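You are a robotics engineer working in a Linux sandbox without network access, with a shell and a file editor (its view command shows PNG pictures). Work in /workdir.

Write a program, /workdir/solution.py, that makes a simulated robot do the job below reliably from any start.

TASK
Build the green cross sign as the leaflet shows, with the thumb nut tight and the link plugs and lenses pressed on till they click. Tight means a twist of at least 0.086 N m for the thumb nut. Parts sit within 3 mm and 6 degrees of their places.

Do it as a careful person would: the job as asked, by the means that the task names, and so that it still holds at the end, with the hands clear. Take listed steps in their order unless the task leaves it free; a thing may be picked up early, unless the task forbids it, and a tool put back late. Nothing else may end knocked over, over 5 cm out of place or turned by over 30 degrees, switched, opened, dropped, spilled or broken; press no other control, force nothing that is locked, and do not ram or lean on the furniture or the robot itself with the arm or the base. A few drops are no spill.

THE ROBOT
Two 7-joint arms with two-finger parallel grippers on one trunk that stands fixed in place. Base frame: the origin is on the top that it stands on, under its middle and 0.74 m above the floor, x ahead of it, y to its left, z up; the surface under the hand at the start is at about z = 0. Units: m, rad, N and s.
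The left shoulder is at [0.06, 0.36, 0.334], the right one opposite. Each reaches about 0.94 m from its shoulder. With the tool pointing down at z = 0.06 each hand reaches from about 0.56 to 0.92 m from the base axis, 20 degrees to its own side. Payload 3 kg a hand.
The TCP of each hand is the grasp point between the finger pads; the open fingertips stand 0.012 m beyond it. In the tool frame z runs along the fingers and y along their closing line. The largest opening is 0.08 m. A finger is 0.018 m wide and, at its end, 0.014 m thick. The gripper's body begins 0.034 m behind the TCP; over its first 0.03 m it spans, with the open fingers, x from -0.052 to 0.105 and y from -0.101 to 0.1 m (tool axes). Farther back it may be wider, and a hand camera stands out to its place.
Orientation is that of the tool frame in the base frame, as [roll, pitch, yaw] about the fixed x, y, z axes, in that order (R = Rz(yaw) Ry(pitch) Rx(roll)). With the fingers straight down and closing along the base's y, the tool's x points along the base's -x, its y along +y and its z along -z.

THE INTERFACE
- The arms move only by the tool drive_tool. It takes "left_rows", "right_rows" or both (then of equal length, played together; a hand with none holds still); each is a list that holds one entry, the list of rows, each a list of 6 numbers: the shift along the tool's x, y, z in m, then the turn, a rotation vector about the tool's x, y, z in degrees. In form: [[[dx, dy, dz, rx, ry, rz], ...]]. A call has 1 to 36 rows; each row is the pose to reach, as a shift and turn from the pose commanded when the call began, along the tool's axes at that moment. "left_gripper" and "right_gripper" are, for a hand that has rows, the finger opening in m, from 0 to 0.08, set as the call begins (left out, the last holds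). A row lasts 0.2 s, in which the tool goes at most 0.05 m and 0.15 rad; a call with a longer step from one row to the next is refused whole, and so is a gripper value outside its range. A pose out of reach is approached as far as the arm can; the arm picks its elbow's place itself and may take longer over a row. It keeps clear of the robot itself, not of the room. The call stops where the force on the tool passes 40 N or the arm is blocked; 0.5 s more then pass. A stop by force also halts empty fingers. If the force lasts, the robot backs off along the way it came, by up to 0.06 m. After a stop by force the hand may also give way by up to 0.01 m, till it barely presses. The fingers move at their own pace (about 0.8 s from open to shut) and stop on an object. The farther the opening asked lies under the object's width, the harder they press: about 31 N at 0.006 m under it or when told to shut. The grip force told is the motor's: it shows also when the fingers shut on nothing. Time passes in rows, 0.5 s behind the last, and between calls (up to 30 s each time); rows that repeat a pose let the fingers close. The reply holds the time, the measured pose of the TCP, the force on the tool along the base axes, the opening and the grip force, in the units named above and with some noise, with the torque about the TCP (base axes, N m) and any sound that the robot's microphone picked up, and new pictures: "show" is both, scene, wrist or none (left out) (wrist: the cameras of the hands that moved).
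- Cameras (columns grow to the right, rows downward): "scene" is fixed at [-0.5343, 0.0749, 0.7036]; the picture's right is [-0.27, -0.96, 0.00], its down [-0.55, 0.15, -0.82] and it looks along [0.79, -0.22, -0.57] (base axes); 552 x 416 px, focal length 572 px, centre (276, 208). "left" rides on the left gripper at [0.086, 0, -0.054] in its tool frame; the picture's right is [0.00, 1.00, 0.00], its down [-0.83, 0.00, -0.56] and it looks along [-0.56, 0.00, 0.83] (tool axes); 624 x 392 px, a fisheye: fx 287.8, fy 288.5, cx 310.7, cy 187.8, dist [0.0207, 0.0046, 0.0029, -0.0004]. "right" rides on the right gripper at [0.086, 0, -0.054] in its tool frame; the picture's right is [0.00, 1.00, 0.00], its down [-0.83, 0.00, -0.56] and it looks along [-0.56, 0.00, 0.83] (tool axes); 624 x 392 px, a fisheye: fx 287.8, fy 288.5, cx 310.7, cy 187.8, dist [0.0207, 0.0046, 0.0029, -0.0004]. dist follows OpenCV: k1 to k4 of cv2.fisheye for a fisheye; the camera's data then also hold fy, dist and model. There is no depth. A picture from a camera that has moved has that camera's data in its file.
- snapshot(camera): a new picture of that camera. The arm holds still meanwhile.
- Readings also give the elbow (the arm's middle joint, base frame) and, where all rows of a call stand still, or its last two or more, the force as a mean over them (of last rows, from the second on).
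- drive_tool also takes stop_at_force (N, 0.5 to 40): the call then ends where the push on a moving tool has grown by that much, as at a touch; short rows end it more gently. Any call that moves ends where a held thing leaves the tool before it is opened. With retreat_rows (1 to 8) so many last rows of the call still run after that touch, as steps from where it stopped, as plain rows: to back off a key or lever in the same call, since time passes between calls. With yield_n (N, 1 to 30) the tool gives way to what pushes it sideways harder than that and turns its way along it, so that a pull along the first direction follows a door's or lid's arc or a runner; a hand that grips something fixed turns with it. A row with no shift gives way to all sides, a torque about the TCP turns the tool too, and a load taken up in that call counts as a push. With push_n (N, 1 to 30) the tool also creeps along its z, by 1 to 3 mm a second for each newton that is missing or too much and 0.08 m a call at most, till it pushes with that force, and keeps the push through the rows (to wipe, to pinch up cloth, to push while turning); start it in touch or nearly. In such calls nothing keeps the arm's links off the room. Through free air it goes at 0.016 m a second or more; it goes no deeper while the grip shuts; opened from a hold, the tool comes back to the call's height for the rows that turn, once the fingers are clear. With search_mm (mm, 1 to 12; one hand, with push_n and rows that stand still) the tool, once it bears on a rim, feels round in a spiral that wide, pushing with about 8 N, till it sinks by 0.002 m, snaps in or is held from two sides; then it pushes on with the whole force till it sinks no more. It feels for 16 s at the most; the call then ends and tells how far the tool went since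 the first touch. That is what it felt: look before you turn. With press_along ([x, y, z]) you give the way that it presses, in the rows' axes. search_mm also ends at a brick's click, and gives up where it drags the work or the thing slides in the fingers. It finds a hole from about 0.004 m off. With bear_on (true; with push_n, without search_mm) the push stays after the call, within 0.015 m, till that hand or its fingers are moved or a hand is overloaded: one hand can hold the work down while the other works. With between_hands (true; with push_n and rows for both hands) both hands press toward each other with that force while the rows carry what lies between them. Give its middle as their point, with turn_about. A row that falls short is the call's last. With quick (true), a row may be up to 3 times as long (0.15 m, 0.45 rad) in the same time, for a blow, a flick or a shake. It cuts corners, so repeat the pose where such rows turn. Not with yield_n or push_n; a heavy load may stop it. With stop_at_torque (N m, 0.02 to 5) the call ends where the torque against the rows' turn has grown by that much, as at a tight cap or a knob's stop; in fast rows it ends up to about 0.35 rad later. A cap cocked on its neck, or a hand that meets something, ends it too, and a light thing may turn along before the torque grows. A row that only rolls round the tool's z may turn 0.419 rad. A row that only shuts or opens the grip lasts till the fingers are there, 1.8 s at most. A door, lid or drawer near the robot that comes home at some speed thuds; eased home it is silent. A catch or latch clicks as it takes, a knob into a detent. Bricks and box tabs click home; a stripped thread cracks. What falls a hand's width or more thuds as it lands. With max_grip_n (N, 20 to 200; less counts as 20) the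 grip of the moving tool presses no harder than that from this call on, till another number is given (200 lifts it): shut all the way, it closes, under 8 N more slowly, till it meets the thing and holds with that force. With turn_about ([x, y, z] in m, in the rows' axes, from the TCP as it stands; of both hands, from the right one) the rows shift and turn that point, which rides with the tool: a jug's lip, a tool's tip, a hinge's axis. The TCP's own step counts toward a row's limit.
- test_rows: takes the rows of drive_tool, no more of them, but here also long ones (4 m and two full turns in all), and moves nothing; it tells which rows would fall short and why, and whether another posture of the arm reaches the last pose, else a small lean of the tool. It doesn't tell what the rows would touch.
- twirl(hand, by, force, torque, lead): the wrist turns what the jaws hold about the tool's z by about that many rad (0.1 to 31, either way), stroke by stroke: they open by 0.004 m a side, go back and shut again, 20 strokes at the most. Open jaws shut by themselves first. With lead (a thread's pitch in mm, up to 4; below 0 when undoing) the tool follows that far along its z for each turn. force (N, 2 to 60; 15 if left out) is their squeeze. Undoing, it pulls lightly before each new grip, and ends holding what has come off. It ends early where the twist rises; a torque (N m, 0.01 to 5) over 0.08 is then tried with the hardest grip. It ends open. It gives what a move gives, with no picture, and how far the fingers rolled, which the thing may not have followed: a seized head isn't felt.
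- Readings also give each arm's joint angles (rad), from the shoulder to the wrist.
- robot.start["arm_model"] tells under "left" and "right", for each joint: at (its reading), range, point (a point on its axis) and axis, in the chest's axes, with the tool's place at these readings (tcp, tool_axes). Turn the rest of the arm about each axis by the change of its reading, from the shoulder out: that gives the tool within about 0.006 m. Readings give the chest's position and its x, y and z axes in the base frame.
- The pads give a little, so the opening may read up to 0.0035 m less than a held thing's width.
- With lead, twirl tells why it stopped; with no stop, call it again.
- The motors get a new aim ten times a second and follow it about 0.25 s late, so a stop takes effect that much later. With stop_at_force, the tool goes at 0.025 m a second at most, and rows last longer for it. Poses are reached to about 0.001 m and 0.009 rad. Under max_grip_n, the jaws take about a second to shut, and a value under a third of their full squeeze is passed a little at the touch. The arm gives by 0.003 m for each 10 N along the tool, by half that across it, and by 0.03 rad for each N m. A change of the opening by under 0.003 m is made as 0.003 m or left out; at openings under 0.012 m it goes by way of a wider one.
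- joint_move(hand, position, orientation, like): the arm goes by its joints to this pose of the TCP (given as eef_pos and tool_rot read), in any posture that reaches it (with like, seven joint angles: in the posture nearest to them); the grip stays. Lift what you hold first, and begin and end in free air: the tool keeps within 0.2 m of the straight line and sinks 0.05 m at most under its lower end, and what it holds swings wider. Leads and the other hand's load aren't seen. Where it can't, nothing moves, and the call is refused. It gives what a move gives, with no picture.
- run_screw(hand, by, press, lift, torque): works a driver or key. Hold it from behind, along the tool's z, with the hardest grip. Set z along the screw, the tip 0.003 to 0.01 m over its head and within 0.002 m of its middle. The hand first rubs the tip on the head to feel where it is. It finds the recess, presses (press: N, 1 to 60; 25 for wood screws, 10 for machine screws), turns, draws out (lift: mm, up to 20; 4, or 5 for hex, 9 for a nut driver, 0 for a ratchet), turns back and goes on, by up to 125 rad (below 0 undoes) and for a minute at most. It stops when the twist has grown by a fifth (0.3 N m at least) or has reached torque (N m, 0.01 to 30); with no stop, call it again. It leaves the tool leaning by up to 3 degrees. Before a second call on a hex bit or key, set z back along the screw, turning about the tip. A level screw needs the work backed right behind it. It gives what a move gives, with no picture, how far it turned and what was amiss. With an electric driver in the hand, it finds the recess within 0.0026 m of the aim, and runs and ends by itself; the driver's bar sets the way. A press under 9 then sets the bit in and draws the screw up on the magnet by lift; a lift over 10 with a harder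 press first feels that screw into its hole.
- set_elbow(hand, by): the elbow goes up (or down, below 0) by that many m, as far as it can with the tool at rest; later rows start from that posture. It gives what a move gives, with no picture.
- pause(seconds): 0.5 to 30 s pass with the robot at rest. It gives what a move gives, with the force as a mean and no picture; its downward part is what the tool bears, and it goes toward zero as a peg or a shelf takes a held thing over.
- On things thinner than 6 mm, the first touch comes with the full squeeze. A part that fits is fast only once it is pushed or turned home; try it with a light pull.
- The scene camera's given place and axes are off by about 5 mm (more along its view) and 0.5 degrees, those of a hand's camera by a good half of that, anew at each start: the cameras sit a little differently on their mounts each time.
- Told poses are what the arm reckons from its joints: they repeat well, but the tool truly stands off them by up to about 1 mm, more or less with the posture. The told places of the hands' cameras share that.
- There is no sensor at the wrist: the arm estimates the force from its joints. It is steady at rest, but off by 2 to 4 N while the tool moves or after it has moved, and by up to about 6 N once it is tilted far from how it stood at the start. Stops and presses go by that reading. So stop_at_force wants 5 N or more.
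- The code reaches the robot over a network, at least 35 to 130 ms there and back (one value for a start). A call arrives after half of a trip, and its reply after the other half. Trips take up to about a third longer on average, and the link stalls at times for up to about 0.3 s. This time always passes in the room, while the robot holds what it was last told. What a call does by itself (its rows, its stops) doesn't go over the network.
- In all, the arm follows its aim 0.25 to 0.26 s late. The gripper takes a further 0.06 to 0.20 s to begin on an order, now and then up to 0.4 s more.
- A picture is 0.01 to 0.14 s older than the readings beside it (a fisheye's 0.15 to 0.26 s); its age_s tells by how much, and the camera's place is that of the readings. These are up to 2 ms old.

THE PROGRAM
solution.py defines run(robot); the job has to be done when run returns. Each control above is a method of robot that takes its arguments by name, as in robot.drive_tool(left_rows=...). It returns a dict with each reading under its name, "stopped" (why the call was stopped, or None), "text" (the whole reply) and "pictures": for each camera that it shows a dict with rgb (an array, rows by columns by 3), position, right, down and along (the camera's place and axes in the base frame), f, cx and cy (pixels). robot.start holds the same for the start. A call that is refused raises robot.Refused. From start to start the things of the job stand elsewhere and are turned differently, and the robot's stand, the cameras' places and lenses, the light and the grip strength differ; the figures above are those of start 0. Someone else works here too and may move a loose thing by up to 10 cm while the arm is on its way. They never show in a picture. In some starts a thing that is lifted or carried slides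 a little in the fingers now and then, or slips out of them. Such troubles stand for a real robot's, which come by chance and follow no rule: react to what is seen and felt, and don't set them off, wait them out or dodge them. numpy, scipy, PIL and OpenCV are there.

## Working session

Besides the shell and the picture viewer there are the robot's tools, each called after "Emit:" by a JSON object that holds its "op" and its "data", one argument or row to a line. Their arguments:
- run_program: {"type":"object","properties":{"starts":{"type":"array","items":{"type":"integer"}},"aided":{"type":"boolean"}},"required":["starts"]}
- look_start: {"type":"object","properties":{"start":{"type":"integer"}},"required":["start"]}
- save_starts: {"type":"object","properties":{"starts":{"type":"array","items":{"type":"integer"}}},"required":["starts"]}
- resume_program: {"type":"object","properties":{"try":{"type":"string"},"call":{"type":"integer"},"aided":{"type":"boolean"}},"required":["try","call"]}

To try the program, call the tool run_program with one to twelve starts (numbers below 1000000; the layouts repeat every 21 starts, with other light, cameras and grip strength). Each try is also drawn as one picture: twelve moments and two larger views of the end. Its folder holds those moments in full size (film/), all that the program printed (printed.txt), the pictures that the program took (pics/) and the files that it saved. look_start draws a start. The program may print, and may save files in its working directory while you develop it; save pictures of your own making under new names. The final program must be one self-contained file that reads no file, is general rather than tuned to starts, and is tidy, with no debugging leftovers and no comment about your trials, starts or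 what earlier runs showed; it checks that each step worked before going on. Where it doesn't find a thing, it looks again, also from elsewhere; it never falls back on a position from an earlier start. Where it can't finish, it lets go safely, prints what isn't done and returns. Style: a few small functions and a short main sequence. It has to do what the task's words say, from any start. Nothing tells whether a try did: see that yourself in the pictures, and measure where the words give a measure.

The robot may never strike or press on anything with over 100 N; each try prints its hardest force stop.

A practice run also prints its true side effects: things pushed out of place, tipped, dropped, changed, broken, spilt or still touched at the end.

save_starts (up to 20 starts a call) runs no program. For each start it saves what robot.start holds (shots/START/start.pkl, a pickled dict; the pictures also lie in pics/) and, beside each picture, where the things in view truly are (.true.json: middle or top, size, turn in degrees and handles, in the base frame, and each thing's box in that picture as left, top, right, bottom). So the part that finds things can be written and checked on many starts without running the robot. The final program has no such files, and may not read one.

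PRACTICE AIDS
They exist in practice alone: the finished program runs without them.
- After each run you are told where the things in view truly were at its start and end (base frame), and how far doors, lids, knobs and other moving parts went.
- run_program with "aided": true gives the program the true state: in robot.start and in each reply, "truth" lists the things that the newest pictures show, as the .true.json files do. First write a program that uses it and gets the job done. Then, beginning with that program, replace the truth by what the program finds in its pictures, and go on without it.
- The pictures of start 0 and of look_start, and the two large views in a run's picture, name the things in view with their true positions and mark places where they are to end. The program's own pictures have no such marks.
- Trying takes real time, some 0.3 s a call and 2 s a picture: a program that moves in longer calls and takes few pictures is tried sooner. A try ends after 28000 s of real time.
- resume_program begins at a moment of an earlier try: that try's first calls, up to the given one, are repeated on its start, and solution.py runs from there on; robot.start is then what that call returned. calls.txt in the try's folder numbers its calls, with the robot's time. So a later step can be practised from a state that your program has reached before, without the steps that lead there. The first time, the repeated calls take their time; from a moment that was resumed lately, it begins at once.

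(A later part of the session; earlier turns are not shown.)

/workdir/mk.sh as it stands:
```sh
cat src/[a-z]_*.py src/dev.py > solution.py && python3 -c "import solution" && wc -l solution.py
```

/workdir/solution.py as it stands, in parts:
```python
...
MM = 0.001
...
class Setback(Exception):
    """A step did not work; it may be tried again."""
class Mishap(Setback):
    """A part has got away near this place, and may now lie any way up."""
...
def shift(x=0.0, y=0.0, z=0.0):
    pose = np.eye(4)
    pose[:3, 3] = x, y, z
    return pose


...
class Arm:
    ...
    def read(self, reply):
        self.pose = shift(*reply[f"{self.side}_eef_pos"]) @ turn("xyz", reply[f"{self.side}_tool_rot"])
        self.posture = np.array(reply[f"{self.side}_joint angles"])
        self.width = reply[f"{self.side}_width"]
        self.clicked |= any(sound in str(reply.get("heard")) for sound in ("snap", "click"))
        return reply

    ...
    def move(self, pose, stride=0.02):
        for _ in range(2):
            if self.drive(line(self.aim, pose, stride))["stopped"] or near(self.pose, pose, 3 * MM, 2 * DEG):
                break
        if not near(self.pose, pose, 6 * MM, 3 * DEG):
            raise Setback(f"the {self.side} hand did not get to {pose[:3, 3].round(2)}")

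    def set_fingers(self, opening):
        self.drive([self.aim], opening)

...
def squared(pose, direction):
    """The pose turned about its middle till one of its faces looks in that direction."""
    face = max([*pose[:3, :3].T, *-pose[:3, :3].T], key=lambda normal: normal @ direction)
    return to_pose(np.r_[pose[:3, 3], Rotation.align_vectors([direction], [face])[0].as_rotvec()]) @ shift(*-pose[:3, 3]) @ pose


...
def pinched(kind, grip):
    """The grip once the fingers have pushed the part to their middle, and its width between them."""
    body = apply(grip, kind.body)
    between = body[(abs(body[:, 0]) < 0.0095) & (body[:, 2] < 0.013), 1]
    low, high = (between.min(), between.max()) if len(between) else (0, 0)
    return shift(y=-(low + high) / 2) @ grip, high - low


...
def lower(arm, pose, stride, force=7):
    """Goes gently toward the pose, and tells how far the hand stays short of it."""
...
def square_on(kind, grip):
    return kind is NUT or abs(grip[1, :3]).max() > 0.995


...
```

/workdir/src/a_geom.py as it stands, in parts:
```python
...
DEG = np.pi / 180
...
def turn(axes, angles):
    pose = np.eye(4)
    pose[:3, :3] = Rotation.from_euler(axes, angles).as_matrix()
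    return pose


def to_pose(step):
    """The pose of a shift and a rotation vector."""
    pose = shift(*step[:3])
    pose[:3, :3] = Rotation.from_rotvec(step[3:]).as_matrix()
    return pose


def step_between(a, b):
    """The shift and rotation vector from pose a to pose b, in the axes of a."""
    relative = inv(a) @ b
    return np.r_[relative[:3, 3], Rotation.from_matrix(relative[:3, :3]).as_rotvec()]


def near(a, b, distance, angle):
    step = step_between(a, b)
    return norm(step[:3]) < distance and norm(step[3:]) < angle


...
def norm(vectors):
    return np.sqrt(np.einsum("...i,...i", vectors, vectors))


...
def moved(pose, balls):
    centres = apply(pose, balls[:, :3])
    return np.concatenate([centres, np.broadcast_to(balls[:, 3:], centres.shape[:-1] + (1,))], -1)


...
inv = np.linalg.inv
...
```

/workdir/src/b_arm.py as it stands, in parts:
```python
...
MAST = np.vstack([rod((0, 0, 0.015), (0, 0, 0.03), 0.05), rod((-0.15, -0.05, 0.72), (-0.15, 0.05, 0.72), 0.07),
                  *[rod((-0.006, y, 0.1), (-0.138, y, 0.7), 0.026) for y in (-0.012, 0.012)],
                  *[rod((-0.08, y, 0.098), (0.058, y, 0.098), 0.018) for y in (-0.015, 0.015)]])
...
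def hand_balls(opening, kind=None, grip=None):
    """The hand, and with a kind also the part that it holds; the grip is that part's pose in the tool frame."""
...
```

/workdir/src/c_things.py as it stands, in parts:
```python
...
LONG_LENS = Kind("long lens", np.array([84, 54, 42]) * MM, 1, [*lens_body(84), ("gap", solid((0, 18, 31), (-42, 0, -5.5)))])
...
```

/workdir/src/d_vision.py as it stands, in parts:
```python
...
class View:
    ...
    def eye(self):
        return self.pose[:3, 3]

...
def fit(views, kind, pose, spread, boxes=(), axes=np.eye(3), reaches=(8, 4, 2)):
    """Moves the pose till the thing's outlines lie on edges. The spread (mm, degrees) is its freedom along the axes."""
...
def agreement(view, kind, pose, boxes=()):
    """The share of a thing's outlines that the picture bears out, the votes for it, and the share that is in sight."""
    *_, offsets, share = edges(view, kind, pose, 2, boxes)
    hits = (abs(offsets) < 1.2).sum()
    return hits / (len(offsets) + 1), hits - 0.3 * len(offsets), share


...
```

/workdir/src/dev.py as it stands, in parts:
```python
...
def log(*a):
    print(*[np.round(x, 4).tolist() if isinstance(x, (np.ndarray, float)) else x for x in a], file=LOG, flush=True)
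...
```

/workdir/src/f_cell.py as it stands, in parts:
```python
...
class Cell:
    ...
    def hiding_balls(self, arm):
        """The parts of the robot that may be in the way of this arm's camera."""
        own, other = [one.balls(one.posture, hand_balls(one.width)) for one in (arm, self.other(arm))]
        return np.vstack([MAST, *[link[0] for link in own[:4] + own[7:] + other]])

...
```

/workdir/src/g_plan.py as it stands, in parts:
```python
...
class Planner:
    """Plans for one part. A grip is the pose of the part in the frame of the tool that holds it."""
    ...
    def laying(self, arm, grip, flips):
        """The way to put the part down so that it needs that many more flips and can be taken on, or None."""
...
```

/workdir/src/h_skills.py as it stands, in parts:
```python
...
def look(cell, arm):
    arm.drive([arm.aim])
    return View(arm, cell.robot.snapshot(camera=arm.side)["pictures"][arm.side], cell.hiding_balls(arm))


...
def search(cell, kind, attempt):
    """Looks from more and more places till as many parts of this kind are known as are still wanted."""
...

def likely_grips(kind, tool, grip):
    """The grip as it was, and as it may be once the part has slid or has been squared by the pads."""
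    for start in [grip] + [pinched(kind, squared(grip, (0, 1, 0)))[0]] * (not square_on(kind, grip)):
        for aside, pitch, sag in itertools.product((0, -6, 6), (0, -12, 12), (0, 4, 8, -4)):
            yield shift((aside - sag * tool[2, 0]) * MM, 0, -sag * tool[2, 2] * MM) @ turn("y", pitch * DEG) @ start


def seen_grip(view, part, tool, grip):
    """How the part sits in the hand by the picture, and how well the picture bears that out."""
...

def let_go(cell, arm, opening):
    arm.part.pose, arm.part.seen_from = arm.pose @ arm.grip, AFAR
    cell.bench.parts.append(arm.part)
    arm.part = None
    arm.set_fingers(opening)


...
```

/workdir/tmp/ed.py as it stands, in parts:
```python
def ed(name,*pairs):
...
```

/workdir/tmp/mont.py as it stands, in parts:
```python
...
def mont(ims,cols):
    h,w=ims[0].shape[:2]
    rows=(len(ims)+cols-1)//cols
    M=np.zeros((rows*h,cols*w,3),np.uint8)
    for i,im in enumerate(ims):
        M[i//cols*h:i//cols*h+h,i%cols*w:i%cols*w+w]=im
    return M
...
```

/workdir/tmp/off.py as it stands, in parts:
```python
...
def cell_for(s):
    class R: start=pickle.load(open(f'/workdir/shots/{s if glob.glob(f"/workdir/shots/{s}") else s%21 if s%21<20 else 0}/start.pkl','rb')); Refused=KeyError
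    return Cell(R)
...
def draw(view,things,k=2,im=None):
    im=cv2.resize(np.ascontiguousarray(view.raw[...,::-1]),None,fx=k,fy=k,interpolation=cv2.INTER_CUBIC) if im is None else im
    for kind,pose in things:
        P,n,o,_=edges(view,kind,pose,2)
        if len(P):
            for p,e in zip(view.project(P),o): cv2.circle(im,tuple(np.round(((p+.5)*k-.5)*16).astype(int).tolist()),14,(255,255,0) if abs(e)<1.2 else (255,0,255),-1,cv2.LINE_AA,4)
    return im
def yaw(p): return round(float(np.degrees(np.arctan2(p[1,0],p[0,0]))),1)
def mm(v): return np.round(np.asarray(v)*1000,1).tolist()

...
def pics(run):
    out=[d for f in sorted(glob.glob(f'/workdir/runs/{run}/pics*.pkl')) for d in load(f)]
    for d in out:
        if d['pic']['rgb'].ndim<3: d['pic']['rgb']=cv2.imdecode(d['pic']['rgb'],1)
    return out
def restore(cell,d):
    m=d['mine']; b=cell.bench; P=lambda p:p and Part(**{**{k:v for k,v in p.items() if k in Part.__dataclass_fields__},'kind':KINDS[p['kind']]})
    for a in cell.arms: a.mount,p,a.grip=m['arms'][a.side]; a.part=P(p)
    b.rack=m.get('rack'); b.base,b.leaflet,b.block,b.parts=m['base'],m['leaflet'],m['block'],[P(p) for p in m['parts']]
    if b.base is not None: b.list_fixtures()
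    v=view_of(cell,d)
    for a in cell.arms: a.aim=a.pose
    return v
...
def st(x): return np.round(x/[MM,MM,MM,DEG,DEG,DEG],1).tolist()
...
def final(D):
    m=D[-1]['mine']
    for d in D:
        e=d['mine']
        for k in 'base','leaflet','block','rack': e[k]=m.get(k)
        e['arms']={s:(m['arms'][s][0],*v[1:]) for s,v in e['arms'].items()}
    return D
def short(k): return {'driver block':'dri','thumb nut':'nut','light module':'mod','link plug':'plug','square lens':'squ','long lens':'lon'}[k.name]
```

```bash
cd /workdir/tmp && cat ed.py && cat > e.py <<'E'
from ed import ed
ed('h_skills',
'''    for start in [grip] + [pinched(kind, squared(grip, (0, 1, 0)))[0]] * (not square_on(kind, grip)):
''','''    centred = shift(y=-grip[1, 3]) @ squared(grip, (0, 1, 0))
    for start in [grip] if square_on(kind, grip) and abs(grip[1, 3]) < MM else [grip, centred]:
''',
'(0, part.lead + 5)','(0, min(part.lead, 15) + 5)',
'''            seen[1, 3] = start[1, 3]
''','''            seen[1, 3] = (start if square_on(kind, start) else seen)[1, 3]
''',
'''    raise Setback(f"there is no place for the {arm.part.kind.name}")
''','''    kind, start = arm.part.kind, arm.aim
    lower(arm, shift(z=-start[2, 3]) @ start, 2 * MM)
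    arm.part = None
    arm.set_fingers(arm.width + 0.01)
    arm.move(start)
    raise Mishap(f"there is no good place for the {kind.name}", kind, start[:3, 3])
''')
E
python3 e.py; cd ..; sh mk.sh; python3 -c "import ast;ast.parse(open('solution.py').read())"; wc -l solution.py
```

```text
def ed(name,*pairs):
    p='/workdir/src/'+name; s=open(p).read()
    for a,b in zip(pairs[::2],pairs[1::2]):
        if isinstance(a,tuple):
            assert s.count(a[0])==1,(a[0],s.count(a[0])); i=s.index(a[0]); j=s.index(a[1],i+1) if a[1] else len(s); s=s[:i]+b+s[j:]
        else:
            assert s.count(a)==1,(a,s.count(a)); s=s.replace(a,b)
    open(p,'w').write(s)
1707 solution.py
1707 solution.pyTraceback (most recent call last):
  File "/workdir/tmp/e.py", line 2, in <module>
    ed('h_skills',
    ~~^^^^^^^^^^^^
    '''    for start in [grip] + [pinched(kind, squared(grip, (0, 1, 0)))[0]] * (not square_on(kind, grip)):
    ^^^^^^^^^^^^^^^^^^^^^^^^^^^^^^^^^^^^^^^^^^^^^^^^^^^^^^^^^^^^^^^^^^^^^^^^^^^^^^^^^^^^^^^^^^^^^^^^^^^^^^^^
    ...<13 lines>...
        raise Mishap(f"there is no good place for the {kind.name}", kind, start[:3, 3])
        ^^^^^^^^^^^^^^^^^^^^^^^^^^^^^^^^^^^^^^^^^^^^^^^^^^^^^^^^^^^^^^^^^^^^^^^^^^^^^^^
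    ''')
    ^^^^
  File "/workdir/tmp/ed.py", line 2, in ed
    p='/workdir/src/'+name; s=open(p).read()
                              ~~~~^^^
FileNotFoundError: [Errno 2] No such file or directory: '/workdir/src/h_skills'
```

```bash
cd /workdir/tmp && sed -i "s/ed('h_skills',/ed('h_skills.py',/" e.py && python3 e.py; cd ..; sh mk.sh; cat > tmp/x.py <<'E'
from off import *
def note(*a): pass
for a in '031_start57:267 030_start51:234 031_start56:439 031_start56:1033 030_start43:681 031_start56:791 031_start56:324 031_start60:952'.split():
    run,n=a.split(':'); D=final(pics(run)); c=cell_for(int(run.split('start')[1])); d=[d for d in D if d['n']<=int(n)][-1]; v=restore(c,d); arm=v.arm
    g0=arm.grip; arm.grip,m=seen_grip(v,arm.part,arm.pose,arm.grip); print(a,mm(g0[:3,3]),mm(arm.grip[:3,3]),st(step_between(g0,arm.grip))[3:],round(m,2),bool(Planner(c,arm.part,0).laying(arm,arm.grip,0)))
E
OMP_NUM_THREADS=1 python3 tmp/x.py
```

```text
1713 solution.py
031_start57:267 [-19.4, -8.4, 17.5] [-23.3, -1.4, 17.9] [-0.6, 1.1, 20.6] 0.69 True
030_start51:234 [-19.7, 8.5, 17.5] [-19.2, 10.1, 17.6] [-5.8, -8.0, -17.4] 0.45 False
031_start56:439 [-0.4, 4.5, 15.5] [-1.7, 0.0, 14.9] [0.0, 0.0, 12.1] 0.81 True
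031_start56:1033 [24.3, 12.3, 23.9] [32.6, 5.3, 28.5] [-0.4, 0.1, 16.6] 1.0 True
030_start43:681 [17.0, 10.2, 32.3] [22.9, 7.1, 35.4] [-0.2, -0.1, 8.8] 0.96 True
031_start56:791 [-0.3, -0.0, 14.7] [-0.4, -0.0, 14.9] [0.1, 0.0, -180.0] 0.73 True
031_start56:324 [-8.9, -4.5, 8.0] [-8.8, -4.5, 8.5] [-0.0, -0.0, -1.1] 0.77 True
031_start60:952 [-25.6, -0.0, 28.1] [-26.1, -0.0, 29.3] [0.0, -0.5, -0.1] 0.72 True
```

```bash
cd /workdir/tmp && cat > e.py <<'E'
from ed import ed
ed('h_skills.py',
('def likely_grips(','def let_go('),'''def squeezings(kind, grip):
    """The grip as it was, and as it is if the pads have since squared the part halfway or fully."""
    yield grip
    if not square_on(kind, grip) or abs(grip[1, 3]) > MM:
        squaring = step_between(inv(grip), inv(squared(grip, (0, 1, 0)))) * [0, 0, 0, -1, -1, -1]
        halfway, fully = to_pose(squaring / 2) @ grip, to_pose(squaring) @ grip
        yield from (halfway, shift(y=-fully[1, 3]) @ fully)


def seen_grips(view, part, tool, grip):
    """Grips into which the part may have slid from this one, each with the votes that the picture gives it."""
    kind, square = part.kind, square_on(part.kind, grip)
    spread = (0.6, 0.3, 0.8, 0.1, 2, 0.1) if square else (2, 1, 2, 4, 4, 6)
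    for aside, pitch, sag in itertools.product((0, -6, 6), (0, -12, 12), (0, 4, 8, -4)):
        start = shift((aside - sag * tool[2, 0]) * MM, 0, -sag * tool[2, 2] * MM) @ turn("y", pitch * DEG) @ grip
        for end, lead in [(turn("z", np.pi), min(part.lead, 15) + 5)] * (kind is LONG_LENS) + [(np.eye(4), 0)]:
            pose = fit([view], kind, tool @ start @ end, spread, axes=tool[:3, :3], reaches=(16, 8, 4, 2))
            (match, votes, _), before = agreement(view, kind, pose), tool @ grip @ end
            surprise = norm(np.r_[(pose - before)[:3, 3] / [MM, MM, 3 * MM], step_between(before, pose)[3:] / (2 * DEG)])
            seen = inv(tool) @ pose
            seen[1, 3] = (grip if square else seen)[1, 3]
            yield votes - lead - surprise * (1 + 0.025 * abs(votes)), seen
        if match > 0.5 and near(seen, grip, 1.5 * MM, 3 * DEG):
            break


def check_grip(cell, arm):
    view, before = look(cell, arm), arm.grip
    verdicts = [seen for grip in squeezings(arm.part.kind, arm.grip) for seen in seen_grips(view, arm.part, arm.pose, grip)]
    arm.grip = max(verdicts, key=lambda verdict: verdict[0])[1]
    note("grip", arm.part.kind.name, step_between(np.eye(4), arm.grip @ inv(before)), (agreement(view, arm.part.kind, arm.pose @ arm.grip)[0], 0))


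''')
E
python3 e.py; cd ..; sh mk.sh; cat > tmp/gc.py <<'E'
from off import *
# gc.py RUNS : replay check_grip, compare with the logged result
import re
NOTES=[]
def note(*a): NOTES.append(a)
n=0
for run in sorted(r.split('/')[-1] for a in sys.argv[1:] for r in glob.glob(f'runs/{a}' if '_' in a else f'runs/{a}_*')):
    D=final(pics(run)); c=cell_for(int(run.split('start')[1])); L=open(f'runs/{run}/log.txt').read()
    for d in D:
        _,h,g0=d['mine']['arms'][d['cam']]
        if not(h and 'check_grip' in d['tag']): continue
        v=restore(c,d); arm=v.arm; look=lambda *a:v
        check_grip(c,arm); _,k,s,(m,_)=NOTES[-1]; n+=1
        o=re.search(rf"# {d['n']} snapshot.*\n>> grip [a-z ]*(\[.*?\]) \[([\d.]*)",L); s0=np.array(eval(o[1]))
        if abs(np.array(st(s))-s0).max()>1.2: print(run,d['n'],short(arm.part.kind),s0.tolist(),o[2],'->',st(s),round(m,2))
print(n)
E
mv tmp/gc.py tmp/gck.py; (OMP_NUM_THREADS=1 timeout 570 python3 tmp/gck.py 030 > tmp/o1.txt &  OMP_NUM_THREADS=1 timeout 570 python3 tmp/gck.py 031 025_start9 > tmp/o2.txt; wait); cat tmp/o1.txt tmp/o2.txt
```

```text
1715 solution.pyTraceback (most recent call last):
  File "/workdir/tmp/gck.py", line 13, in <module>
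    check_grip(c,arm); _,k,s,(m,_)=NOTES[-1]; n+=1
    ~~~~~~~~~~^^^^^^^
  File "/workdir/src/h_skills.py", line 193, in check_grip
    view, before = look(cell, arm), arm.grip
                   ~~~~^^^^^^^^^^^
  File "/workdir/src/h_skills.py", line 11, in look
    arm.drive([arm.aim])
    ~~~~~~~~~^^^^^^^^^^^
  File "/workdir/src/b_arm.py", line 125, in drive
    reply = self.read(self.robot.drive_tool(**self.rows(poses), **options))
                      ^^^^^^^^^^^^^^^^^^^^^
AttributeError: type object 'R' has no attribute 'drive_tool'
Traceback (most recent call last):
  File "/workdir/tmp/gck.py", line 13, in <module>
    check_grip(c,arm); _,k,s,(m,_)=NOTES[-1]; n+=1
    ~~~~~~~~~~^^^^^^^
  File "/workdir/src/h_skills.py", line 193, in check_grip
    view, before = look(cell, arm), arm.grip
                   ~~~~^^^^^^^^^^^
  File "/workdir/src/h_skills.py", line 11, in look
    arm.drive([arm.aim])
    ~~~~~~~~~^^^^^^^^^^^
  File "/workdir/src/b_arm.py", line 125, in drive
    reply = self.read(self.robot.drive_tool(**self.rows(poses), **options))
                      ^^^^^^^^^^^^^^^^^^^^^
AttributeError: type object 'R' has no attribute 'drive_tool'
```

```bash
cd /workdir && sed -i 's/step_between(inv(grip), inv(squared(grip, (0, 1, 0)))) \* \[0, 0, 0, -1, -1, -1\]/step_between(inv(squared(grip, (0, 1, 0))), inv(grip)) * [0, 0, 0, 1, 1, 1]/' src/h_skills.py && sed -i 's/^n=0/import off; off.note=note; n=0/; s/; look=lambda/; off.look=lambda/' tmp/gck.py; (OMP_NUM_THREADS=1 timeout 570 python3 tmp/gck.py 030 > tmp/o1.txt &  OMP_NUM_THREADS=1 timeout 570 python3 tmp/gck.py 031 025_start9 > tmp/o2.txt; wait); cat tmp/o1.txt tmp/o2.txt
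```

```text
030_start42 764 lon [0.0, 4.9, 3.5, -6.7, -7.7, 12.4] 0.91 -> [0.0, 0.1, 3.5, -6.9, -7.6, 12.4] 0.92
030_start42 769 lon [0.5, 0.5, -0.9, 0.3, 0.6, 0.7] 0.91 -> [0.5, -4.3, -1.1, 0.2, 0.8, 0.7] 0.94
030_start43 681 lon [4.9, 5.0, 2.4, 4.8, 0.0, -7.4] 0.97 -> [4.9, 2.0, 2.4, 5.1, 0.0, -7.3] 0.96
030_start43 686 lon [0.3, -0.2, 0.2, -0.6, -0.5, -0.3] 0.84 -> [0.4, -2.8, 0.2, -0.7, -0.7, -0.4] 0.85
030_start44 234 mod [-0.8, -0.0, 0.0, -0.1, -0.1, -0.0] 0.65 -> [1.6, -0.0, -0.6, -0.1, -3.0, 0.0] 0.59
030_start45 538 plug [-0.2, 0.0, 0.2, 0.0, 1.2, -0.0] 0.15 -> [-0.3, 4.5, 0.3, 0.1, 0.8, -0.1] 0.47
030_start45 543 plug [0.1, 0.0, -0.0, 0.0, -0.7, -0.0] 0.18 -> [0.1, 4.5, 0.1, 0.1, -0.8, -0.1] 0.54
030_start46 704 lon [5.7, -8.7, 6.2, -11.6, 0.3, 9.5] 0.99 -> [5.7, -2.6, 6.2, -11.7, 0.3, 9.3] 0.99
030_start46 709 lon [0.0, 0.4, -0.5, 0.6, -0.8, 0.5] 0.98 -> [-0.2, 5.6, -0.4, 0.8, -0.7, 0.6] 0.99
030_start49 436 plug [-0.2, 0.0, 0.1, 0.2, -0.5, 0.4] 0.81 -> [-0.5, 0.1, 0.2, 1.4, -0.1, 1.8] 0.77
030_start49 513 plug [-0.4, -0.2, 0.6, -1.8, -2.2, -0.8] 0.88 -> [-1.2, 0.4, 1.0, -0.2, 0.8, -0.5] 0.93
030_start50 366 plug [0.0, -0.1, 0.7, 0.2, -2.6, -1.0] 0.76 -> [-0.6, -0.5, 0.3, 0.0, 2.3, -0.1] 0.78
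030_start50 543 plug [-0.1, 0.9, 0.5, 3.6, 3.5, -2.7] 0.74 -> [-0.5, 0.7, 0.1, 2.9, 0.9, -2.0] 0.74
030_start51 234 mod [-2.2, 2.3, -1.7, -0.3, 11.6, 7.5] 0.38 -> [-2.0, 2.0, -1.3, 5.2, 14.6, 14.2] 0.48
030_start51 238 mod [-1.3, -0.0, 0.2, -0.0, -0.3, -0.1] 0.54 -> [-0.3, -0.7, -0.7, 11.0, 0.0, 11.7] 0.5
030_start51 552 plug [0.4, -0.0, 0.1, 0.0, -1.9, -0.0] 0.78 -> [1.2, 0.0, -1.5, 0.0, 0.5, -0.0] 0.49
485
025_start9 236 mod [-6.6, 0.0, 2.6, -1.2, 15.5, 1.5] 0.72 -> [-2.4, 0.9, -2.0, 2.6, 9.4, 13.9] 0.4
025_start9 516 plug [-0.4, 0.0, -0.3, 0.0, 1.4, -0.0] 0.16 -> [-0.2, -4.5, 0.0, -0.1, 0.4, -0.1] 0.42
025_start9 522 plug [-0.1, 0.0, -0.1, 0.0, -0.1, -0.0] 0.17 -> [0.2, -4.5, 0.2, -0.1, -1.3, -0.0] 0.44
031_start54 325 plug [0.3, -0.0, 0.4, 0.0, -0.6, -0.0] 0.62 -> [4.4, -0.0, -2.8, -0.0, 2.7, -0.0] 0.29
031_start54 435 plug [-0.5, -0.0, 1.2, -0.0, 0.1, -0.0] 0.51 -> [-0.4, -0.0, 1.3, -0.0, 1.8, 0.0] 0.51
031_start55 197 mod [0.5, -0.0, -1.2, -0.0, 9.7, -0.0] 0.68 -> [-0.6, -0.0, 0.5, -0.0, 13.9, -0.0] 0.69
031_start56 439 plug [-0.3, 0.0, -1.1, 0.0, 0.0, -0.0] 0.12 -> [-0.5, -4.5, -1.0, -0.0, -0.1, -0.0] 0.61
031_start56 445 plug [-3.0, -0.0, 2.9, -0.0, -0.0, 0.0] 0.14 -> [-0.3, -4.5, -0.2, -0.0, 0.8, 0.0] 0.8
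031_start56 791 lon [-0.1, -0.0, 0.3, -0.0, -0.2, -0.0] 0.69 -> [-0.8, 0.0, 0.2, -0.1, -0.1, 180.0] 0.72
031_start56 803 lon [0.3, -0.0, 1.4, -0.0, -3.8, 0.0] 0.77 -> [-1.3, -0.0, 1.4, 5.0, -0.0, -179.9] 0.58
031_start56 1033 lon [7.9, 9.0, 2.2, 5.8, -3.8, -15.1] 1.0 -> [7.9, 2.1, 2.3, 6.1, -3.7, -15.0] 0.99
031_start56 1036 lon [0.3, 0.0, 0.1, 0.1, -0.2, 0.0] 0.96 -> [0.3, -7.0, 0.0, 0.2, -0.2, 0.1] 0.96
031_start57 267 mod [-2.2, -9.1, 0.3, -7.2, -1.2, -19.3] 0.69 -> [-3.2, -2.0, 1.0, -7.2, -1.2, -20.0] 0.71
031_start60 629 plug [2.6, 0.0, -3.0, 0.0, 3.3, -0.0] 0.68 -> [0.5, -0.0, 1.7, -0.0, -11.4, 0.0] 0.8
031_start61 410 plug [0.8, 0.0, 0.4, 0.0, -2.3, -0.0] 0.88 -> [0.4, 0.0, 0.6, 0.0, -1.0, -0.0] 0.77
528
```

```bash
cd /workdir/tmp && cat > e.py <<'E'
from ed import ed
ed('f_cell.py','''        return np.vstack([MAST, *[link[0] for link in own[:4] + own[7:] + other]])''','''        return np.vstack([MAST, moved(arm.pose, hand_balls(arm.width)), *[link[0] for link in own[:4] + other]])''')
E
python3 e.py; cd ..; cat > tmp/gv.py <<'E'
from off import *
import off
off.note=lambda *a: print(a[1],st(a[2]),a[3]); ims=[]
for a in sys.argv[1:]:
    run,n=a.split(':'); D=final(pics(run)); c=cell_for(int(run.split('start')[1])); d=[d for d in D if d['n']<=int(n)][-1]; v=restore(c,d); arm=v.arm
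    off.look=lambda *a:v; check_grip(c,arm); P=arm.pose@arm.grip
    print(a,[(mm(t['centre']),t['yaw'],t['tilt']) for t in d['truth'] if t['name']==arm.part.kind.name and norm(np.array(t['centre'])-P[:3,3])<.03],mm(P[:3,3]),yaw(P),round(np.degrees(np.arccos(min(1,P[2,2])))))
    ims.append(cv2.getRectSubPix(draw(v,[(arm.part.kind,P)],2),(420,330),(312*2,270*2)))
cv2.imwrite('tmp/a.png',mont(ims,3))
E
OMP_NUM_THREADS=1 python3 tmp/gv.py 025_start9:236 030_start51:234 031_start54:325 030_start44:234 031_start60:629 030_start51:552
```

```text
light module [-2.7, 1.0, -1.8, 3.2, 9.0, 13.9] (np.float64(0.3883495145631068), 0)
025_start9:236 [([155.0, -264.0, 50.0], 84.0, 28)] [158.5, -265.6, 61.6] 91.5 9
light module [-1.7, 2.6, -1.6, 0.8, 14.6, 6.4] (np.float64(0.5180722891566265), 0)
030_start51:234 [([154.0, -265.0, 47.0], 84.0, 31)] [163.2, -263.9, 57.1] 100.2 14
link plug [0.4, 0.0, 0.4, 0.0, -0.5, -0.0] (np.float64(0.40476190476190477), 0)
031_start54:325 [([379.0, -153.0, 91.0], 45.0, 2)] [379.8, -152.8, 94.7] -135.0 0
light module [-0.8, -0.0, 0.0, -0.1, -0.2, -0.0] (np.float64(0.6428571428571429), 0)
030_start44:234 [([482.0, -174.0, 76.0], -135.0, 0)] [483.1, -174.2, 75.0] -135.3 0
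link plug [-0.1, -0.0, -0.5, -0.0, 0.2, 0.0] (np.float64(0.5416666666666666), 0)
031_start60:629 [([144.0, -200.0, 46.0], -23.0, 90)] [142.2, -203.8, 46.5] 157.4 94
link plug [1.2, 0.0, -1.5, 0.0, 0.7, -0.0] (np.float64(0.4634146341463415), 0)
030_start51:552 [([338.0, -193.0, 91.0], -135.0, 1)] [337.4, -193.5, 96.4] -135.1 1
```

View /workdir/tmp/a.png

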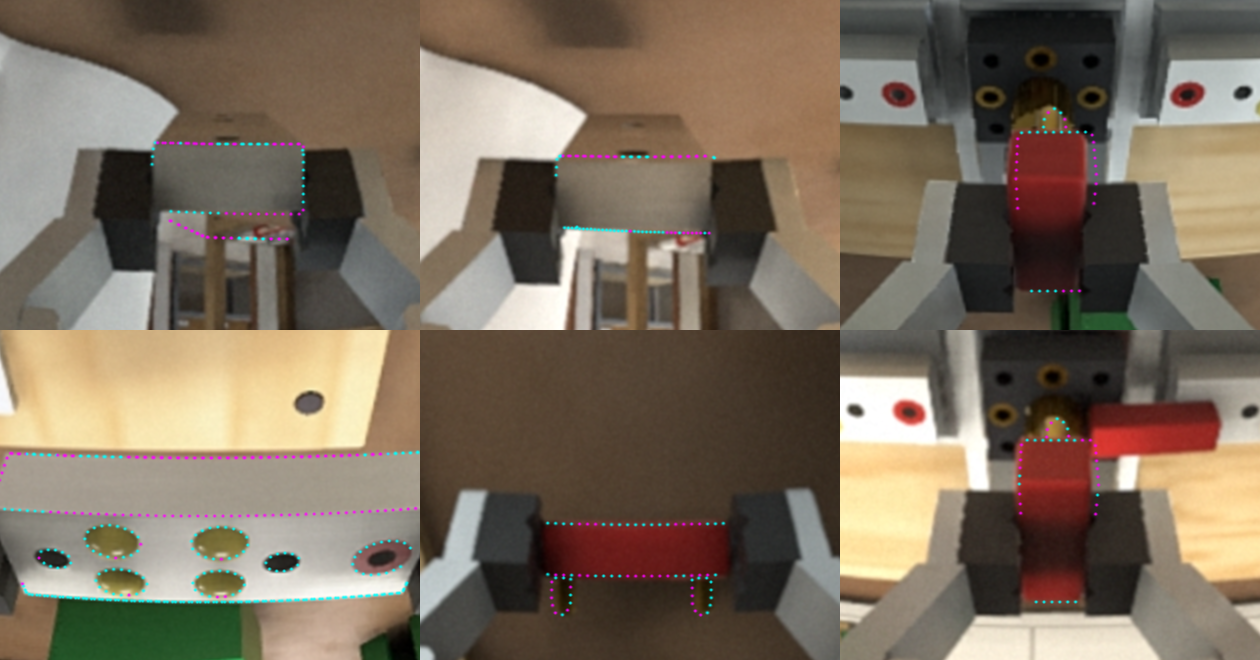

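```bash
cd /workdir && sed -i 's/seen\[1, 3\] = (grip if square else seen)\[1, 3\]/seen[1, 3] = (grip if square else pinched(kind, seen)[0])[1, 3]/' src/h_skills.py && sh mk.sh
```

```text
1715 solution.py
```

Emit:
{"op": "run_program", "data": {
  "starts": [63,64,65,66,67,68,69,70,71,72,73,78],
  "aided": true
}}

```text
start 63: the program ran to its end; ended at 1772 s after 1024 calls; force stops 1, the hardest at 42 N; side effects: none; picture: runs/034_start63/film.png
truly, at the start (base frame, m): driver block middle [0.141, -0.142, 0.006], turned 80.0 degrees; light module middle [0.107, -0.244, 0.006], turned -65.0 degrees; light module middle [0.295, 0.095, 0.006], turned 48.0 degrees; light module middle [0.207, 0.0, 0.006], turned 128.0 degrees; light module middle [0.155, 0.189, 0.006], turned 154.0 degrees; thumb nut middle [0.049, -0.1, 0.007], turned 84.0 degrees; square lens middle [0.329, -0.402, 0.021], turned -121.0 degrees; link plug middle [0.258, -0.042, 0.006], turned -135.0 degrees; long lens middle [0.434, -0.349, 0.021], turned 48.0 degrees; link plug middle [0.193, -0.062, 0.006], turned -3.0 degrees; long lens middle [0.573, -0.344, 0.021], turned 46.0 degrees; link plug middle [0.314, 0.17, 0.006], turned 136.0 degrees; long lens middle [0.552, -0.22, 0.021], turned 31.0 degrees; link plug middle [0.282, 0.005, 0.006], turned -51.0 degrees; long lens middle [0.726, -0.233, 0.021], turned -141.0 degrees; sign leaflet middle [0.565, 0.005, 0.133], turned -44.0 degrees
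truly, at the end (base frame, m): square lens middle [0.358, -0.173, 0.038], turned 45.0 degrees; long lens middle [0.408, -0.222, 0.038], turned -45.0 degrees; link plug middle [0.378, -0.152, 0.036], turned 45.0 degrees; long lens middle [0.308, -0.222, 0.038], turned -135.0 degrees; long lens middle [0.408, -0.123, 0.038], turned 45.0 degrees; long lens middle [0.308, -0.123, 0.038], turned 135.0 degrees

start 64: the program ran to its end; ended at 1298 s after 751 calls; force stops 0; side effects: none; picture: runs/034_start64/film.png
truly, at the start (base frame, m): driver block middle [0.325, 0.191, 0.006], turned 29.0 degrees; light module middle [0.212, -0.037, 0.006], turned -33.0 degrees; light module middle [0.262, 0.007, 0.006], turned 138.0 degrees; light module middle [0.294, 0.075, 0.006], turned -13.0 degrees; light module middle [0.111, 0.17, 0.006], turned 53.0 degrees; thumb nut middle [0.36, 0.03, 0.007], turned -100.0 degrees; square lens middle [0.373, -0.433, 0.021], turned 155.0 degrees; link plug middle [0.099, 0.095, 0.006], turned 42.0 degrees; long lens middle [0.436, -0.489, 0.021], turned -138.0 degrees; link plug middle [0.168, 0.071, 0.014], turned -47.0 degrees; long lens middle [0.485, -0.318, 0.021], turned -69.0 degrees; link plug middle [0.084, -0.038, 0.006], turned 48.0 degrees; long lens middle [0.585, -0.233, 0.021], turned 44.0 degrees; link plug middle [0.099, -0.154, 0.006], turned 118.0 degrees; long lens middle [0.61, -0.328, 0.021], turned 48.0 degrees; sign leaflet middle [0.541, 0.039, 0.133], turned -45.0 degrees
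truly, at the end (base frame, m): square lens middle [0.358, -0.173, 0.038], turned -135.0 degrees; long lens middle [0.308, -0.123, 0.038], turned 135.0 degrees; long lens middle [0.408, -0.222, 0.038], turned -45.0 degrees; long lens middle [0.408, -0.123, 0.038], turned 45.0 degrees; long lens middle [0.308, -0.222, 0.038], turned -135.0 degrees

start 65: the program ran to its end; ended at 1432 s after 855 calls; force stops 0; side effects: none; picture: runs/034_start65/film.png
truly, at the start (base frame, m): driver block middle [0.058, -0.177, 0.006], turned -152.0 degrees; light module middle [0.154, -0.079, 0.006], turned 47.0 degrees; light module middle [0.199, -0.272, 0.006], turned 79.0 degrees; light module middle [0.28, 0.04, 0.006], turned -43.0 degrees; light module middle [0.333, 0.054, 0.006], turned -52.0 degrees; thumb nut middle [0.236, -0.08, 0.007], turned -51.0 degrees; square lens middle [0.364, -0.509, 0.021], turned 47.0 degrees; link plug middle [0.132, -0.158, 0.006], turned 12.0 degrees; long lens middle [0.255, -0.359, 0.021], turned -166.0 degrees; link plug middle [0.18, -0.003, 0.006], turned 37.0 degrees; long lens middle [0.49, -0.399, 0.021], turned 12.0 degrees; link plug middle [0.297, 0.169, 0.006], turned -64.0 degrees; long lens middle [0.587, -0.31, 0.021], turned 59.0 degrees; link plug middle [0.239, -0.012, 0.006], turned -80.0 degrees; long lens middle [0.728, -0.235, 0.021], turned 11.0 degrees; sign leaflet middle [0.541, 0.032, 0.133], turned -45.0 degrees
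truly, at the end (base frame, m): square lens middle [0.358, -0.173, 0.038], turned 135.0 degrees; long lens middle [0.308, -0.123, 0.038], turned 135.0 degrees; long lens middle [0.408, -0.222, 0.038], turned -45.0 degrees; long lens middle [0.308, -0.222, 0.038], turned -135.0 degrees; long lens middle [0.408, -0.123, 0.038], turned 45.0 degrees

start 66: the program ran to its end; ended at 1556 s after 981 calls; force stops 0; side effects: none; picture: runs/034_start66/film.png
truly, at the start (base frame, m): driver block middle [0.228, -0.401, 0.006], turned 93.0 degrees; light module middle [0.203, -0.078, 0.006], turned -148.0 degrees; light module middle [0.256, -0.01, 0.006], turned -47.0 degrees; light module middle [0.236, 0.235, 0.006], turned -99.0 degrees; light module middle [0.318, 0.033, 0.006], turned 16.0 degrees; thumb nut middle [0.123, -0.1, 0.007], turned -19.0 degrees; square lens middle [0.401, -0.461, 0.021], turned -177.0 degrees; link plug middle [0.154, -0.189, 0.006], turned -135.0 degrees; long lens middle [0.468, -0.345, 0.021], turned 46.0 degrees; link plug middle [0.275, 0.081, 0.006], turned 111.0 degrees; long lens middle [0.578, -0.341, 0.021], turned 39.0 degrees; long lens middle [0.546, -0.234, 0.021], turned 48.0 degrees; link plug middle [0.355, 0.229, 0.006], turned 138.0 degrees; long lens middle [0.657, -0.269, 0.021], turned -147.0 degrees; sign leaflet middle [0.551, 0.021, 0.133], turned -45.0 degrees; side panel middle [0.61, -0.418, 0.046], turned -135.0 degrees
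truly, at the end (base frame, m): square lens middle [0.358, -0.173, 0.038], turned -135.0 degrees; long lens middle [0.408, -0.123, 0.038], turned 45.0 degrees; long lens middle [0.308, -0.222, 0.038], turned -135.0 degrees; long lens middle [0.408, -0.222, 0.038], turned -45.0 degrees; long lens middle [0.308, -0.123, 0.038], turned 135.0 degrees

start 67: the program ran to its end; ended at 1320 s after 762 calls; force stops 0; side effects: none; picture: runs/034_start67/film.png
truly, at the start (base frame, m): driver block middle [0.13, -0.108, 0.006], turned -155.0 degrees; light module middle [0.171, -0.048, 0.006], turned -52.0 degrees; light module middle [0.209, -0.303, 0.006], turned -180.0 degrees; light module middle [0.124, -0.233, 0.006], turned 147.0 degrees; light module middle [0.305, 0.183, 0.006], turned 109.0 degrees; thumb nut middle [0.249, -0.056, 0.007], turned 121.0 degrees; square lens middle [0.397, -0.417, 0.021], turned 72.0 degrees; link plug middle [0.236, 0.041, 0.006], turned 110.0 degrees; long lens middle [0.484, -0.318, 0.021], turned 33.0 degrees; link plug middle [0.302, 0.054, 0.006], turned 18.0 degrees; long lens middle [0.529, -0.394, 0.021], turned 38.0 degrees; link plug middle [0.058, 0.101, 0.006], turned -71.0 degrees; long lens middle [0.561, -0.238, 0.021], turned 32.0 degrees; long lens middle [0.748, -0.287, 0.021], turned 2.0 degrees; sign leaflet middle [0.539, 0.022, 0.133], turned -47.0 degrees; label clip middle [0.543, -0.567, 0.014], turned -45.0 degrees
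truly, at the end (base frame, m): square lens middle [0.358, -0.173, 0.038], turned -135.0 degrees; long lens middle [0.408, -0.222, 0.038], turned -45.0 degrees; long lens middle [0.308, -0.222, 0.038], turned -135.0 degrees; long lens middle [0.408, -0.123, 0.038], turned 45.0 degrees; long lens middle [0.308, -0.123, 0.038], turned 135.0 degrees

start 68: the program ran to its end; ended at 1251 s after 732 calls; force stops 0; side effects: none; picture: runs/034_start68/film.png
truly, at the start (base frame, m): driver block middle [0.147, -0.13, 0.006], turned 90.0 degrees; light module middle [0.15, -0.241, 0.006], turned 103.0 degrees; light module middle [0.235, -0.014, 0.006], turned -39.0 degrees; light module middle [0.255, 0.048, 0.006], turned -68.0 degrees; light module middle [0.308, 0.074, 0.006], turned -45.0 degrees; thumb nut middle [0.044, -0.228, 0.007], turned 47.0 degrees; square lens middle [0.463, -0.345, 0.021], turned -131.0 degrees; link plug middle [0.111, 0.142, 0.006], turned -176.0 degrees; long lens middle [0.244, -0.335, 0.021], turned 153.0 degrees; long lens middle [0.395, -0.428, 0.021], turned 49.0 degrees; link plug middle [0.193, -0.053, 0.006], turned 135.0 degrees; long lens middle [0.571, -0.244, 0.021], turned 58.0 degrees; link plug middle [0.325, 0.192, 0.006], turned 81.0 degrees; long lens middle [0.631, -0.303, 0.021], turned 45.0 degrees; sign leaflet middle [0.553, 0.009, 0.133], turned -45.0 degrees; side panel middle [0.61, -0.418, 0.046], turned -135.0 degrees
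truly, at the end (base frame, m): square lens middle [0.358, -0.173, 0.038], turned -135.0 degrees; long lens middle [0.308, -0.222, 0.038], turned -135.0 degrees; long lens middle [0.408, -0.222, 0.038], turned -45.0 degrees; long lens middle [0.408, -0.123, 0.038], turned 45.0 degrees; long lens middle [0.308, -0.123, 0.038], turned 135.0 degrees

start 69: the program ran to its end; ended at 1368 s after 848 calls; force stops 0; side effects: none; picture: runs/034_start69/film.png
truly, at the start (base frame, m): driver block middle [0.045, 0.164, 0.006], turned 37.0 degrees; light module middle [0.176, -0.025, 0.006], turned -40.0 degrees; light module middle [0.159, -0.126, 0.006], turned -66.0 degrees; light module middle [0.258, 0.052, 0.006], turned -41.0 degrees; light module middle [0.242, 0.0, 0.006], turned 129.0 degrees; thumb nut middle [0.07, 0.029, 0.007], turned 141.0 degrees; square lens middle [0.348, -0.499, 0.021], turned 46.0 degrees; link plug middle [0.234, -0.278, 0.006], turned 146.0 degrees; long lens middle [0.494, -0.347, 0.021], turned 88.0 degrees; link plug middle [0.293, 0.089, 0.006], turned -60.0 degrees; long lens middle [0.289, -0.367, 0.021], turned -176.0 degrees; link plug middle [0.095, -0.201, 0.006], turned 94.0 degrees; long lens middle [0.556, -0.238, 0.021], turned 11.0 degrees; link plug middle [0.335, 0.14, 0.006], turned -117.0 degrees; long lens middle [0.765, -0.26, 0.021], turned -150.0 degrees; sign leaflet middle [0.571, 0.01, 0.133], turned -45.0 degrees
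truly, at the end (base frame, m): square lens middle [0.358, -0.173, 0.038], turned 135.0 degrees; long lens middle [0.408, -0.222, 0.038], turned -45.0 degrees; long lens middle [0.308, -0.222, 0.038], turned -135.0 degrees; long lens middle [0.408, -0.123, 0.038], turned 45.0 degrees; long lens middle [0.308, -0.123, 0.038], turned 135.0 degrees

start 70: the program ran to its end; ended at 1502 s after 853 calls; force stops 0; side effects: none; picture: runs/034_start70/film.png
truly, at the start (base frame, m): driver block middle [0.385, -0.397, 0.006], turned 40.0 degrees; light module middle [0.063, 0.144, 0.006], turned 122.0 degrees; light module middle [0.341, 0.208, 0.006], turned 107.0 degrees; light module middle [0.301, 0.139, 0.006], turned -179.0 degrees; light module middle [0.299, 0.017, 0.006], turned 37.0 degrees; thumb nut middle [0.258, -0.07, 0.007], turned -42.0 degrees; square lens middle [0.181, -0.242, 0.021], turned -24.0 degrees; link plug middle [0.188, -0.039, 0.006], turned 72.0 degrees; long lens middle [0.493, -0.314, 0.021], turned 19.0 degrees; link plug middle [0.148, -0.086, 0.006], turned 48.0 degrees; long lens middle [0.334, -0.518, 0.021], turned -47.0 degrees; link plug middle [0.426, -0.026, 0.006], turned -22.0 degrees; long lens middle [0.573, -0.241, 0.021], turned 49.0 degrees; link plug middle [0.473, -0.078, 0.006], turned 149.0 degrees; long lens middle [0.635, -0.293, 0.021], turned 32.0 degrees; sign leaflet middle [0.551, 0.021, 0.133], turned -45.0 degrees
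truly, at the end (base frame, m): square lens middle [0.358, -0.173, 0.038], turned 135.0 degrees; long lens middle [0.408, -0.222, 0.038], turned -45.0 degrees; long lens middle [0.308, -0.123, 0.038], turned 135.0 degrees; long lens middle [0.408, -0.123, 0.038], turned 45.0 degrees; long lens middle [0.308, -0.222, 0.038], turned -135.0 degrees

start 71: the program ran to its end; ended at 1442 s after 814 calls; force stops 0; side effects: none; picture: runs/034_start71/film.png
truly, at the start (base frame, m): driver block middle [0.084, -0.225, 0.006], turned -95.0 degrees; light module middle [0.173, -0.245, 0.006], turned 67.0 degrees; light module middle [0.208, 0.003, 0.006], turned -52.0 degrees; light module middle [0.275, 0.047, 0.006], turned 77.0 degrees; light module middle [0.268, 0.183, 0.006], turned 119.0 degrees; square lens middle [0.282, -0.425, 0.021], turned 172.0 degrees; link plug middle [0.145, -0.152, 0.006], turned -159.0 degrees; long lens middle [0.495, -0.337, 0.021], turned 123.0 degrees; link plug middle [0.26, -0.055, 0.006], turned 26.0 degrees; long lens middle [0.378, -0.476, 0.021], turned -139.0 degrees; link plug middle [0.097, 0.125, 0.006], turned 94.0 degrees; long lens middle [0.57, -0.22, 0.021], turned 145.0 degrees; link plug middle [0.344, 0.027, 0.006], turned 57.0 degrees; long lens middle [0.615, -0.305, 0.021], turned 44.0 degrees; sign leaflet middle [0.561, 0.02, 0.133], turned -45.0 degrees; label clip middle [0.543, -0.567, 0.014], turned -45.0 degrees
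truly, at the end (base frame, m): square lens middle [0.358, -0.173, 0.038], turned -45.0 degrees; link plug middle [0.378, -0.152, 0.036], turned -135.0 degrees; long lens middle [0.408, -0.222, 0.038], turned -45.0 degrees; long lens middle [0.308, -0.123, 0.038], turned 135.0 degrees; long lens middle [0.408, -0.123, 0.038], turned 45.0 degrees; long lens middle [0.308, -0.222, 0.038], turned -135.0 degrees

start 72: the program ran to its end; ended at 1484 s after 862 calls; force stops 0; side effects: none; picture: runs/034_start72/film.png
truly, at the start (base frame, m): driver block middle [0.07, -0.069, 0.006], turned 160.0 degrees; light module middle [0.162, -0.276, 0.006], turned 106.0 degrees; light module middle [0.2, -0.021, 0.006], turned -40.0 degrees; light module middle [0.295, 0.11, 0.006], turned 27.0 degrees; light module middle [0.365, 0.226, 0.006], turned -60.0 degrees; thumb nut middle [0.261, -0.058, 0.007], turned -128.0 degrees; square lens middle [0.288, -0.423, 0.021], turned 44.0 degrees; link plug middle [0.117, -0.189, 0.006], turned 86.0 degrees; long lens middle [0.589, -0.27, 0.021], turned -59.0 degrees; link plug middle [0.317, 0.042, 0.006], turned -146.0 degrees; long lens middle [0.521, -0.393, 0.021], turned 56.0 degrees; link plug middle [0.073, 0.09, 0.006], turned 111.0 degrees; long lens middle [0.407, -0.507, 0.021], turned 109.0 degrees; link plug middle [0.142, 0.236, 0.006], turned 57.0 degrees; long lens middle [0.717, -0.246, 0.021], turned 44.0 degrees; sign leaflet middle [0.557, 0.013, 0.133], turned -45.0 degrees
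truly, at the end (base frame, m): square lens middle [0.358, -0.173, 0.038], turned -135.0 degrees; long lens middle [0.408, -0.123, 0.038], turned 45.0 degrees; long lens middle [0.308, -0.222, 0.038], turned -135.0 degrees; long lens middle [0.408, -0.222, 0.038], turned -45.0 degrees; long lens middle [0.308, -0.123, 0.038], turned 135.0 degrees

start 73: the program ran to its end; ended at 1813 s after 1064 calls; force stops 0; side effects: none; picture: runs/034_start73/film.png
truly, at the start (base frame, m): driver block middle [0.1, -0.116, 0.006], turned 52.0 degrees; light module middle [0.176, -0.026, 0.006], turned -54.0 degrees; light module middle [0.279, 0.052, 0.006], turned -73.0 degrees; light module middle [0.249, -0.015, 0.006], turned -45.0 degrees; light module middle [0.136, -0.164, 0.006], turned 49.0 degrees; thumb nut middle [0.145, -0.293, 0.007], turned -169.0 degrees; square lens middle [0.437, -0.337, 0.021], turned 41.0 degrees; link plug middle [0.224, 0.206, 0.006], turned -2.0 degrees; long lens middle [0.284, -0.383, 0.021], turned -53.0 degrees; link plug middle [0.404, 0.205, 0.006], turned -11.0 degrees; long lens middle [0.526, -0.378, 0.021], turned 30.0 degrees; link plug middle [0.164, -0.092, 0.006], turned 138.0 degrees; long lens middle [0.532, -0.252, 0.021], turned 47.0 degrees; link plug middle [0.157, 0.211, 0.006], turned 47.0 degrees; long lens middle [0.611, -0.298, 0.021], turned 57.0 degrees; sign leaflet middle [0.569, 0.002, 0.133], turned -43.0 degrees
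truly, at the end (base frame, m): square lens middle [0.358, -0.173, 0.038], turned 45.0 degrees; link plug middle [0.378, -0.152, 0.036], turned 45.0 degrees; long lens middle [0.408, -0.222, 0.038], turned -45.0 degrees; long lens middle [0.308, -0.222, 0.038], turned -135.0 degrees; long lens middle [0.408, -0.123, 0.038], turned 45.0 degrees; long lens middle [0.308, -0.123, 0.038], turned 135.0 degrees

start 78: the program ran to its end; ended at 1367 s after 777 calls; force stops 0; side effects: none; picture: runs/034_start78/film.png
truly, at the start (base frame, m): driver block middle [0.078, -0.202, 0.006], turned -98.0 degrees; light module middle [0.31, 0.071, 0.006], turned -24.0 degrees; light module middle [0.179, -0.28, 0.006], turned 36.0 degrees; light module middle [0.227, -0.013, 0.006], turned -56.0 degrees; light module middle [0.279, 0.168, 0.006], turned -50.0 degrees; thumb nut middle [0.236, 0.147, 0.007], turned -67.0 degrees; square lens middle [0.445, -0.457, 0.021], turned -120.0 degrees; link plug middle [0.148, -0.037, 0.006], turned -105.0 degrees; long lens middle [0.285, -0.338, 0.021], turned 141.0 degrees; link plug middle [0.359, 0.185, 0.006], turned -171.0 degrees; long lens middle [0.54, -0.362, 0.021], turned 36.0 degrees; link plug middle [0.208, -0.081, 0.006], turned 1.0 degrees; long lens middle [0.588, -0.243, 0.021], turned 38.0 degrees; link plug middle [0.207, 0.115, 0.014], turned -44.0 degrees; long lens middle [0.735, -0.224, 0.021], turned -47.0 degrees; sign leaflet middle [0.551, 0.021, 0.133], turned -45.0 degrees
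truly, at the end (base frame, m): square lens middle [0.358, -0.173, 0.038], turned -45.0 degrees; long lens middle [0.308, -0.222, 0.038], turned -135.0 degrees; long lens middle [0.308, -0.123, 0.038], turned 135.0 degrees; long lens middle [0.408, -0.222, 0.038], turned -45.0 degrees; long lens middle [0.408, -0.123, 0.038], turned 45.0 degrees
```

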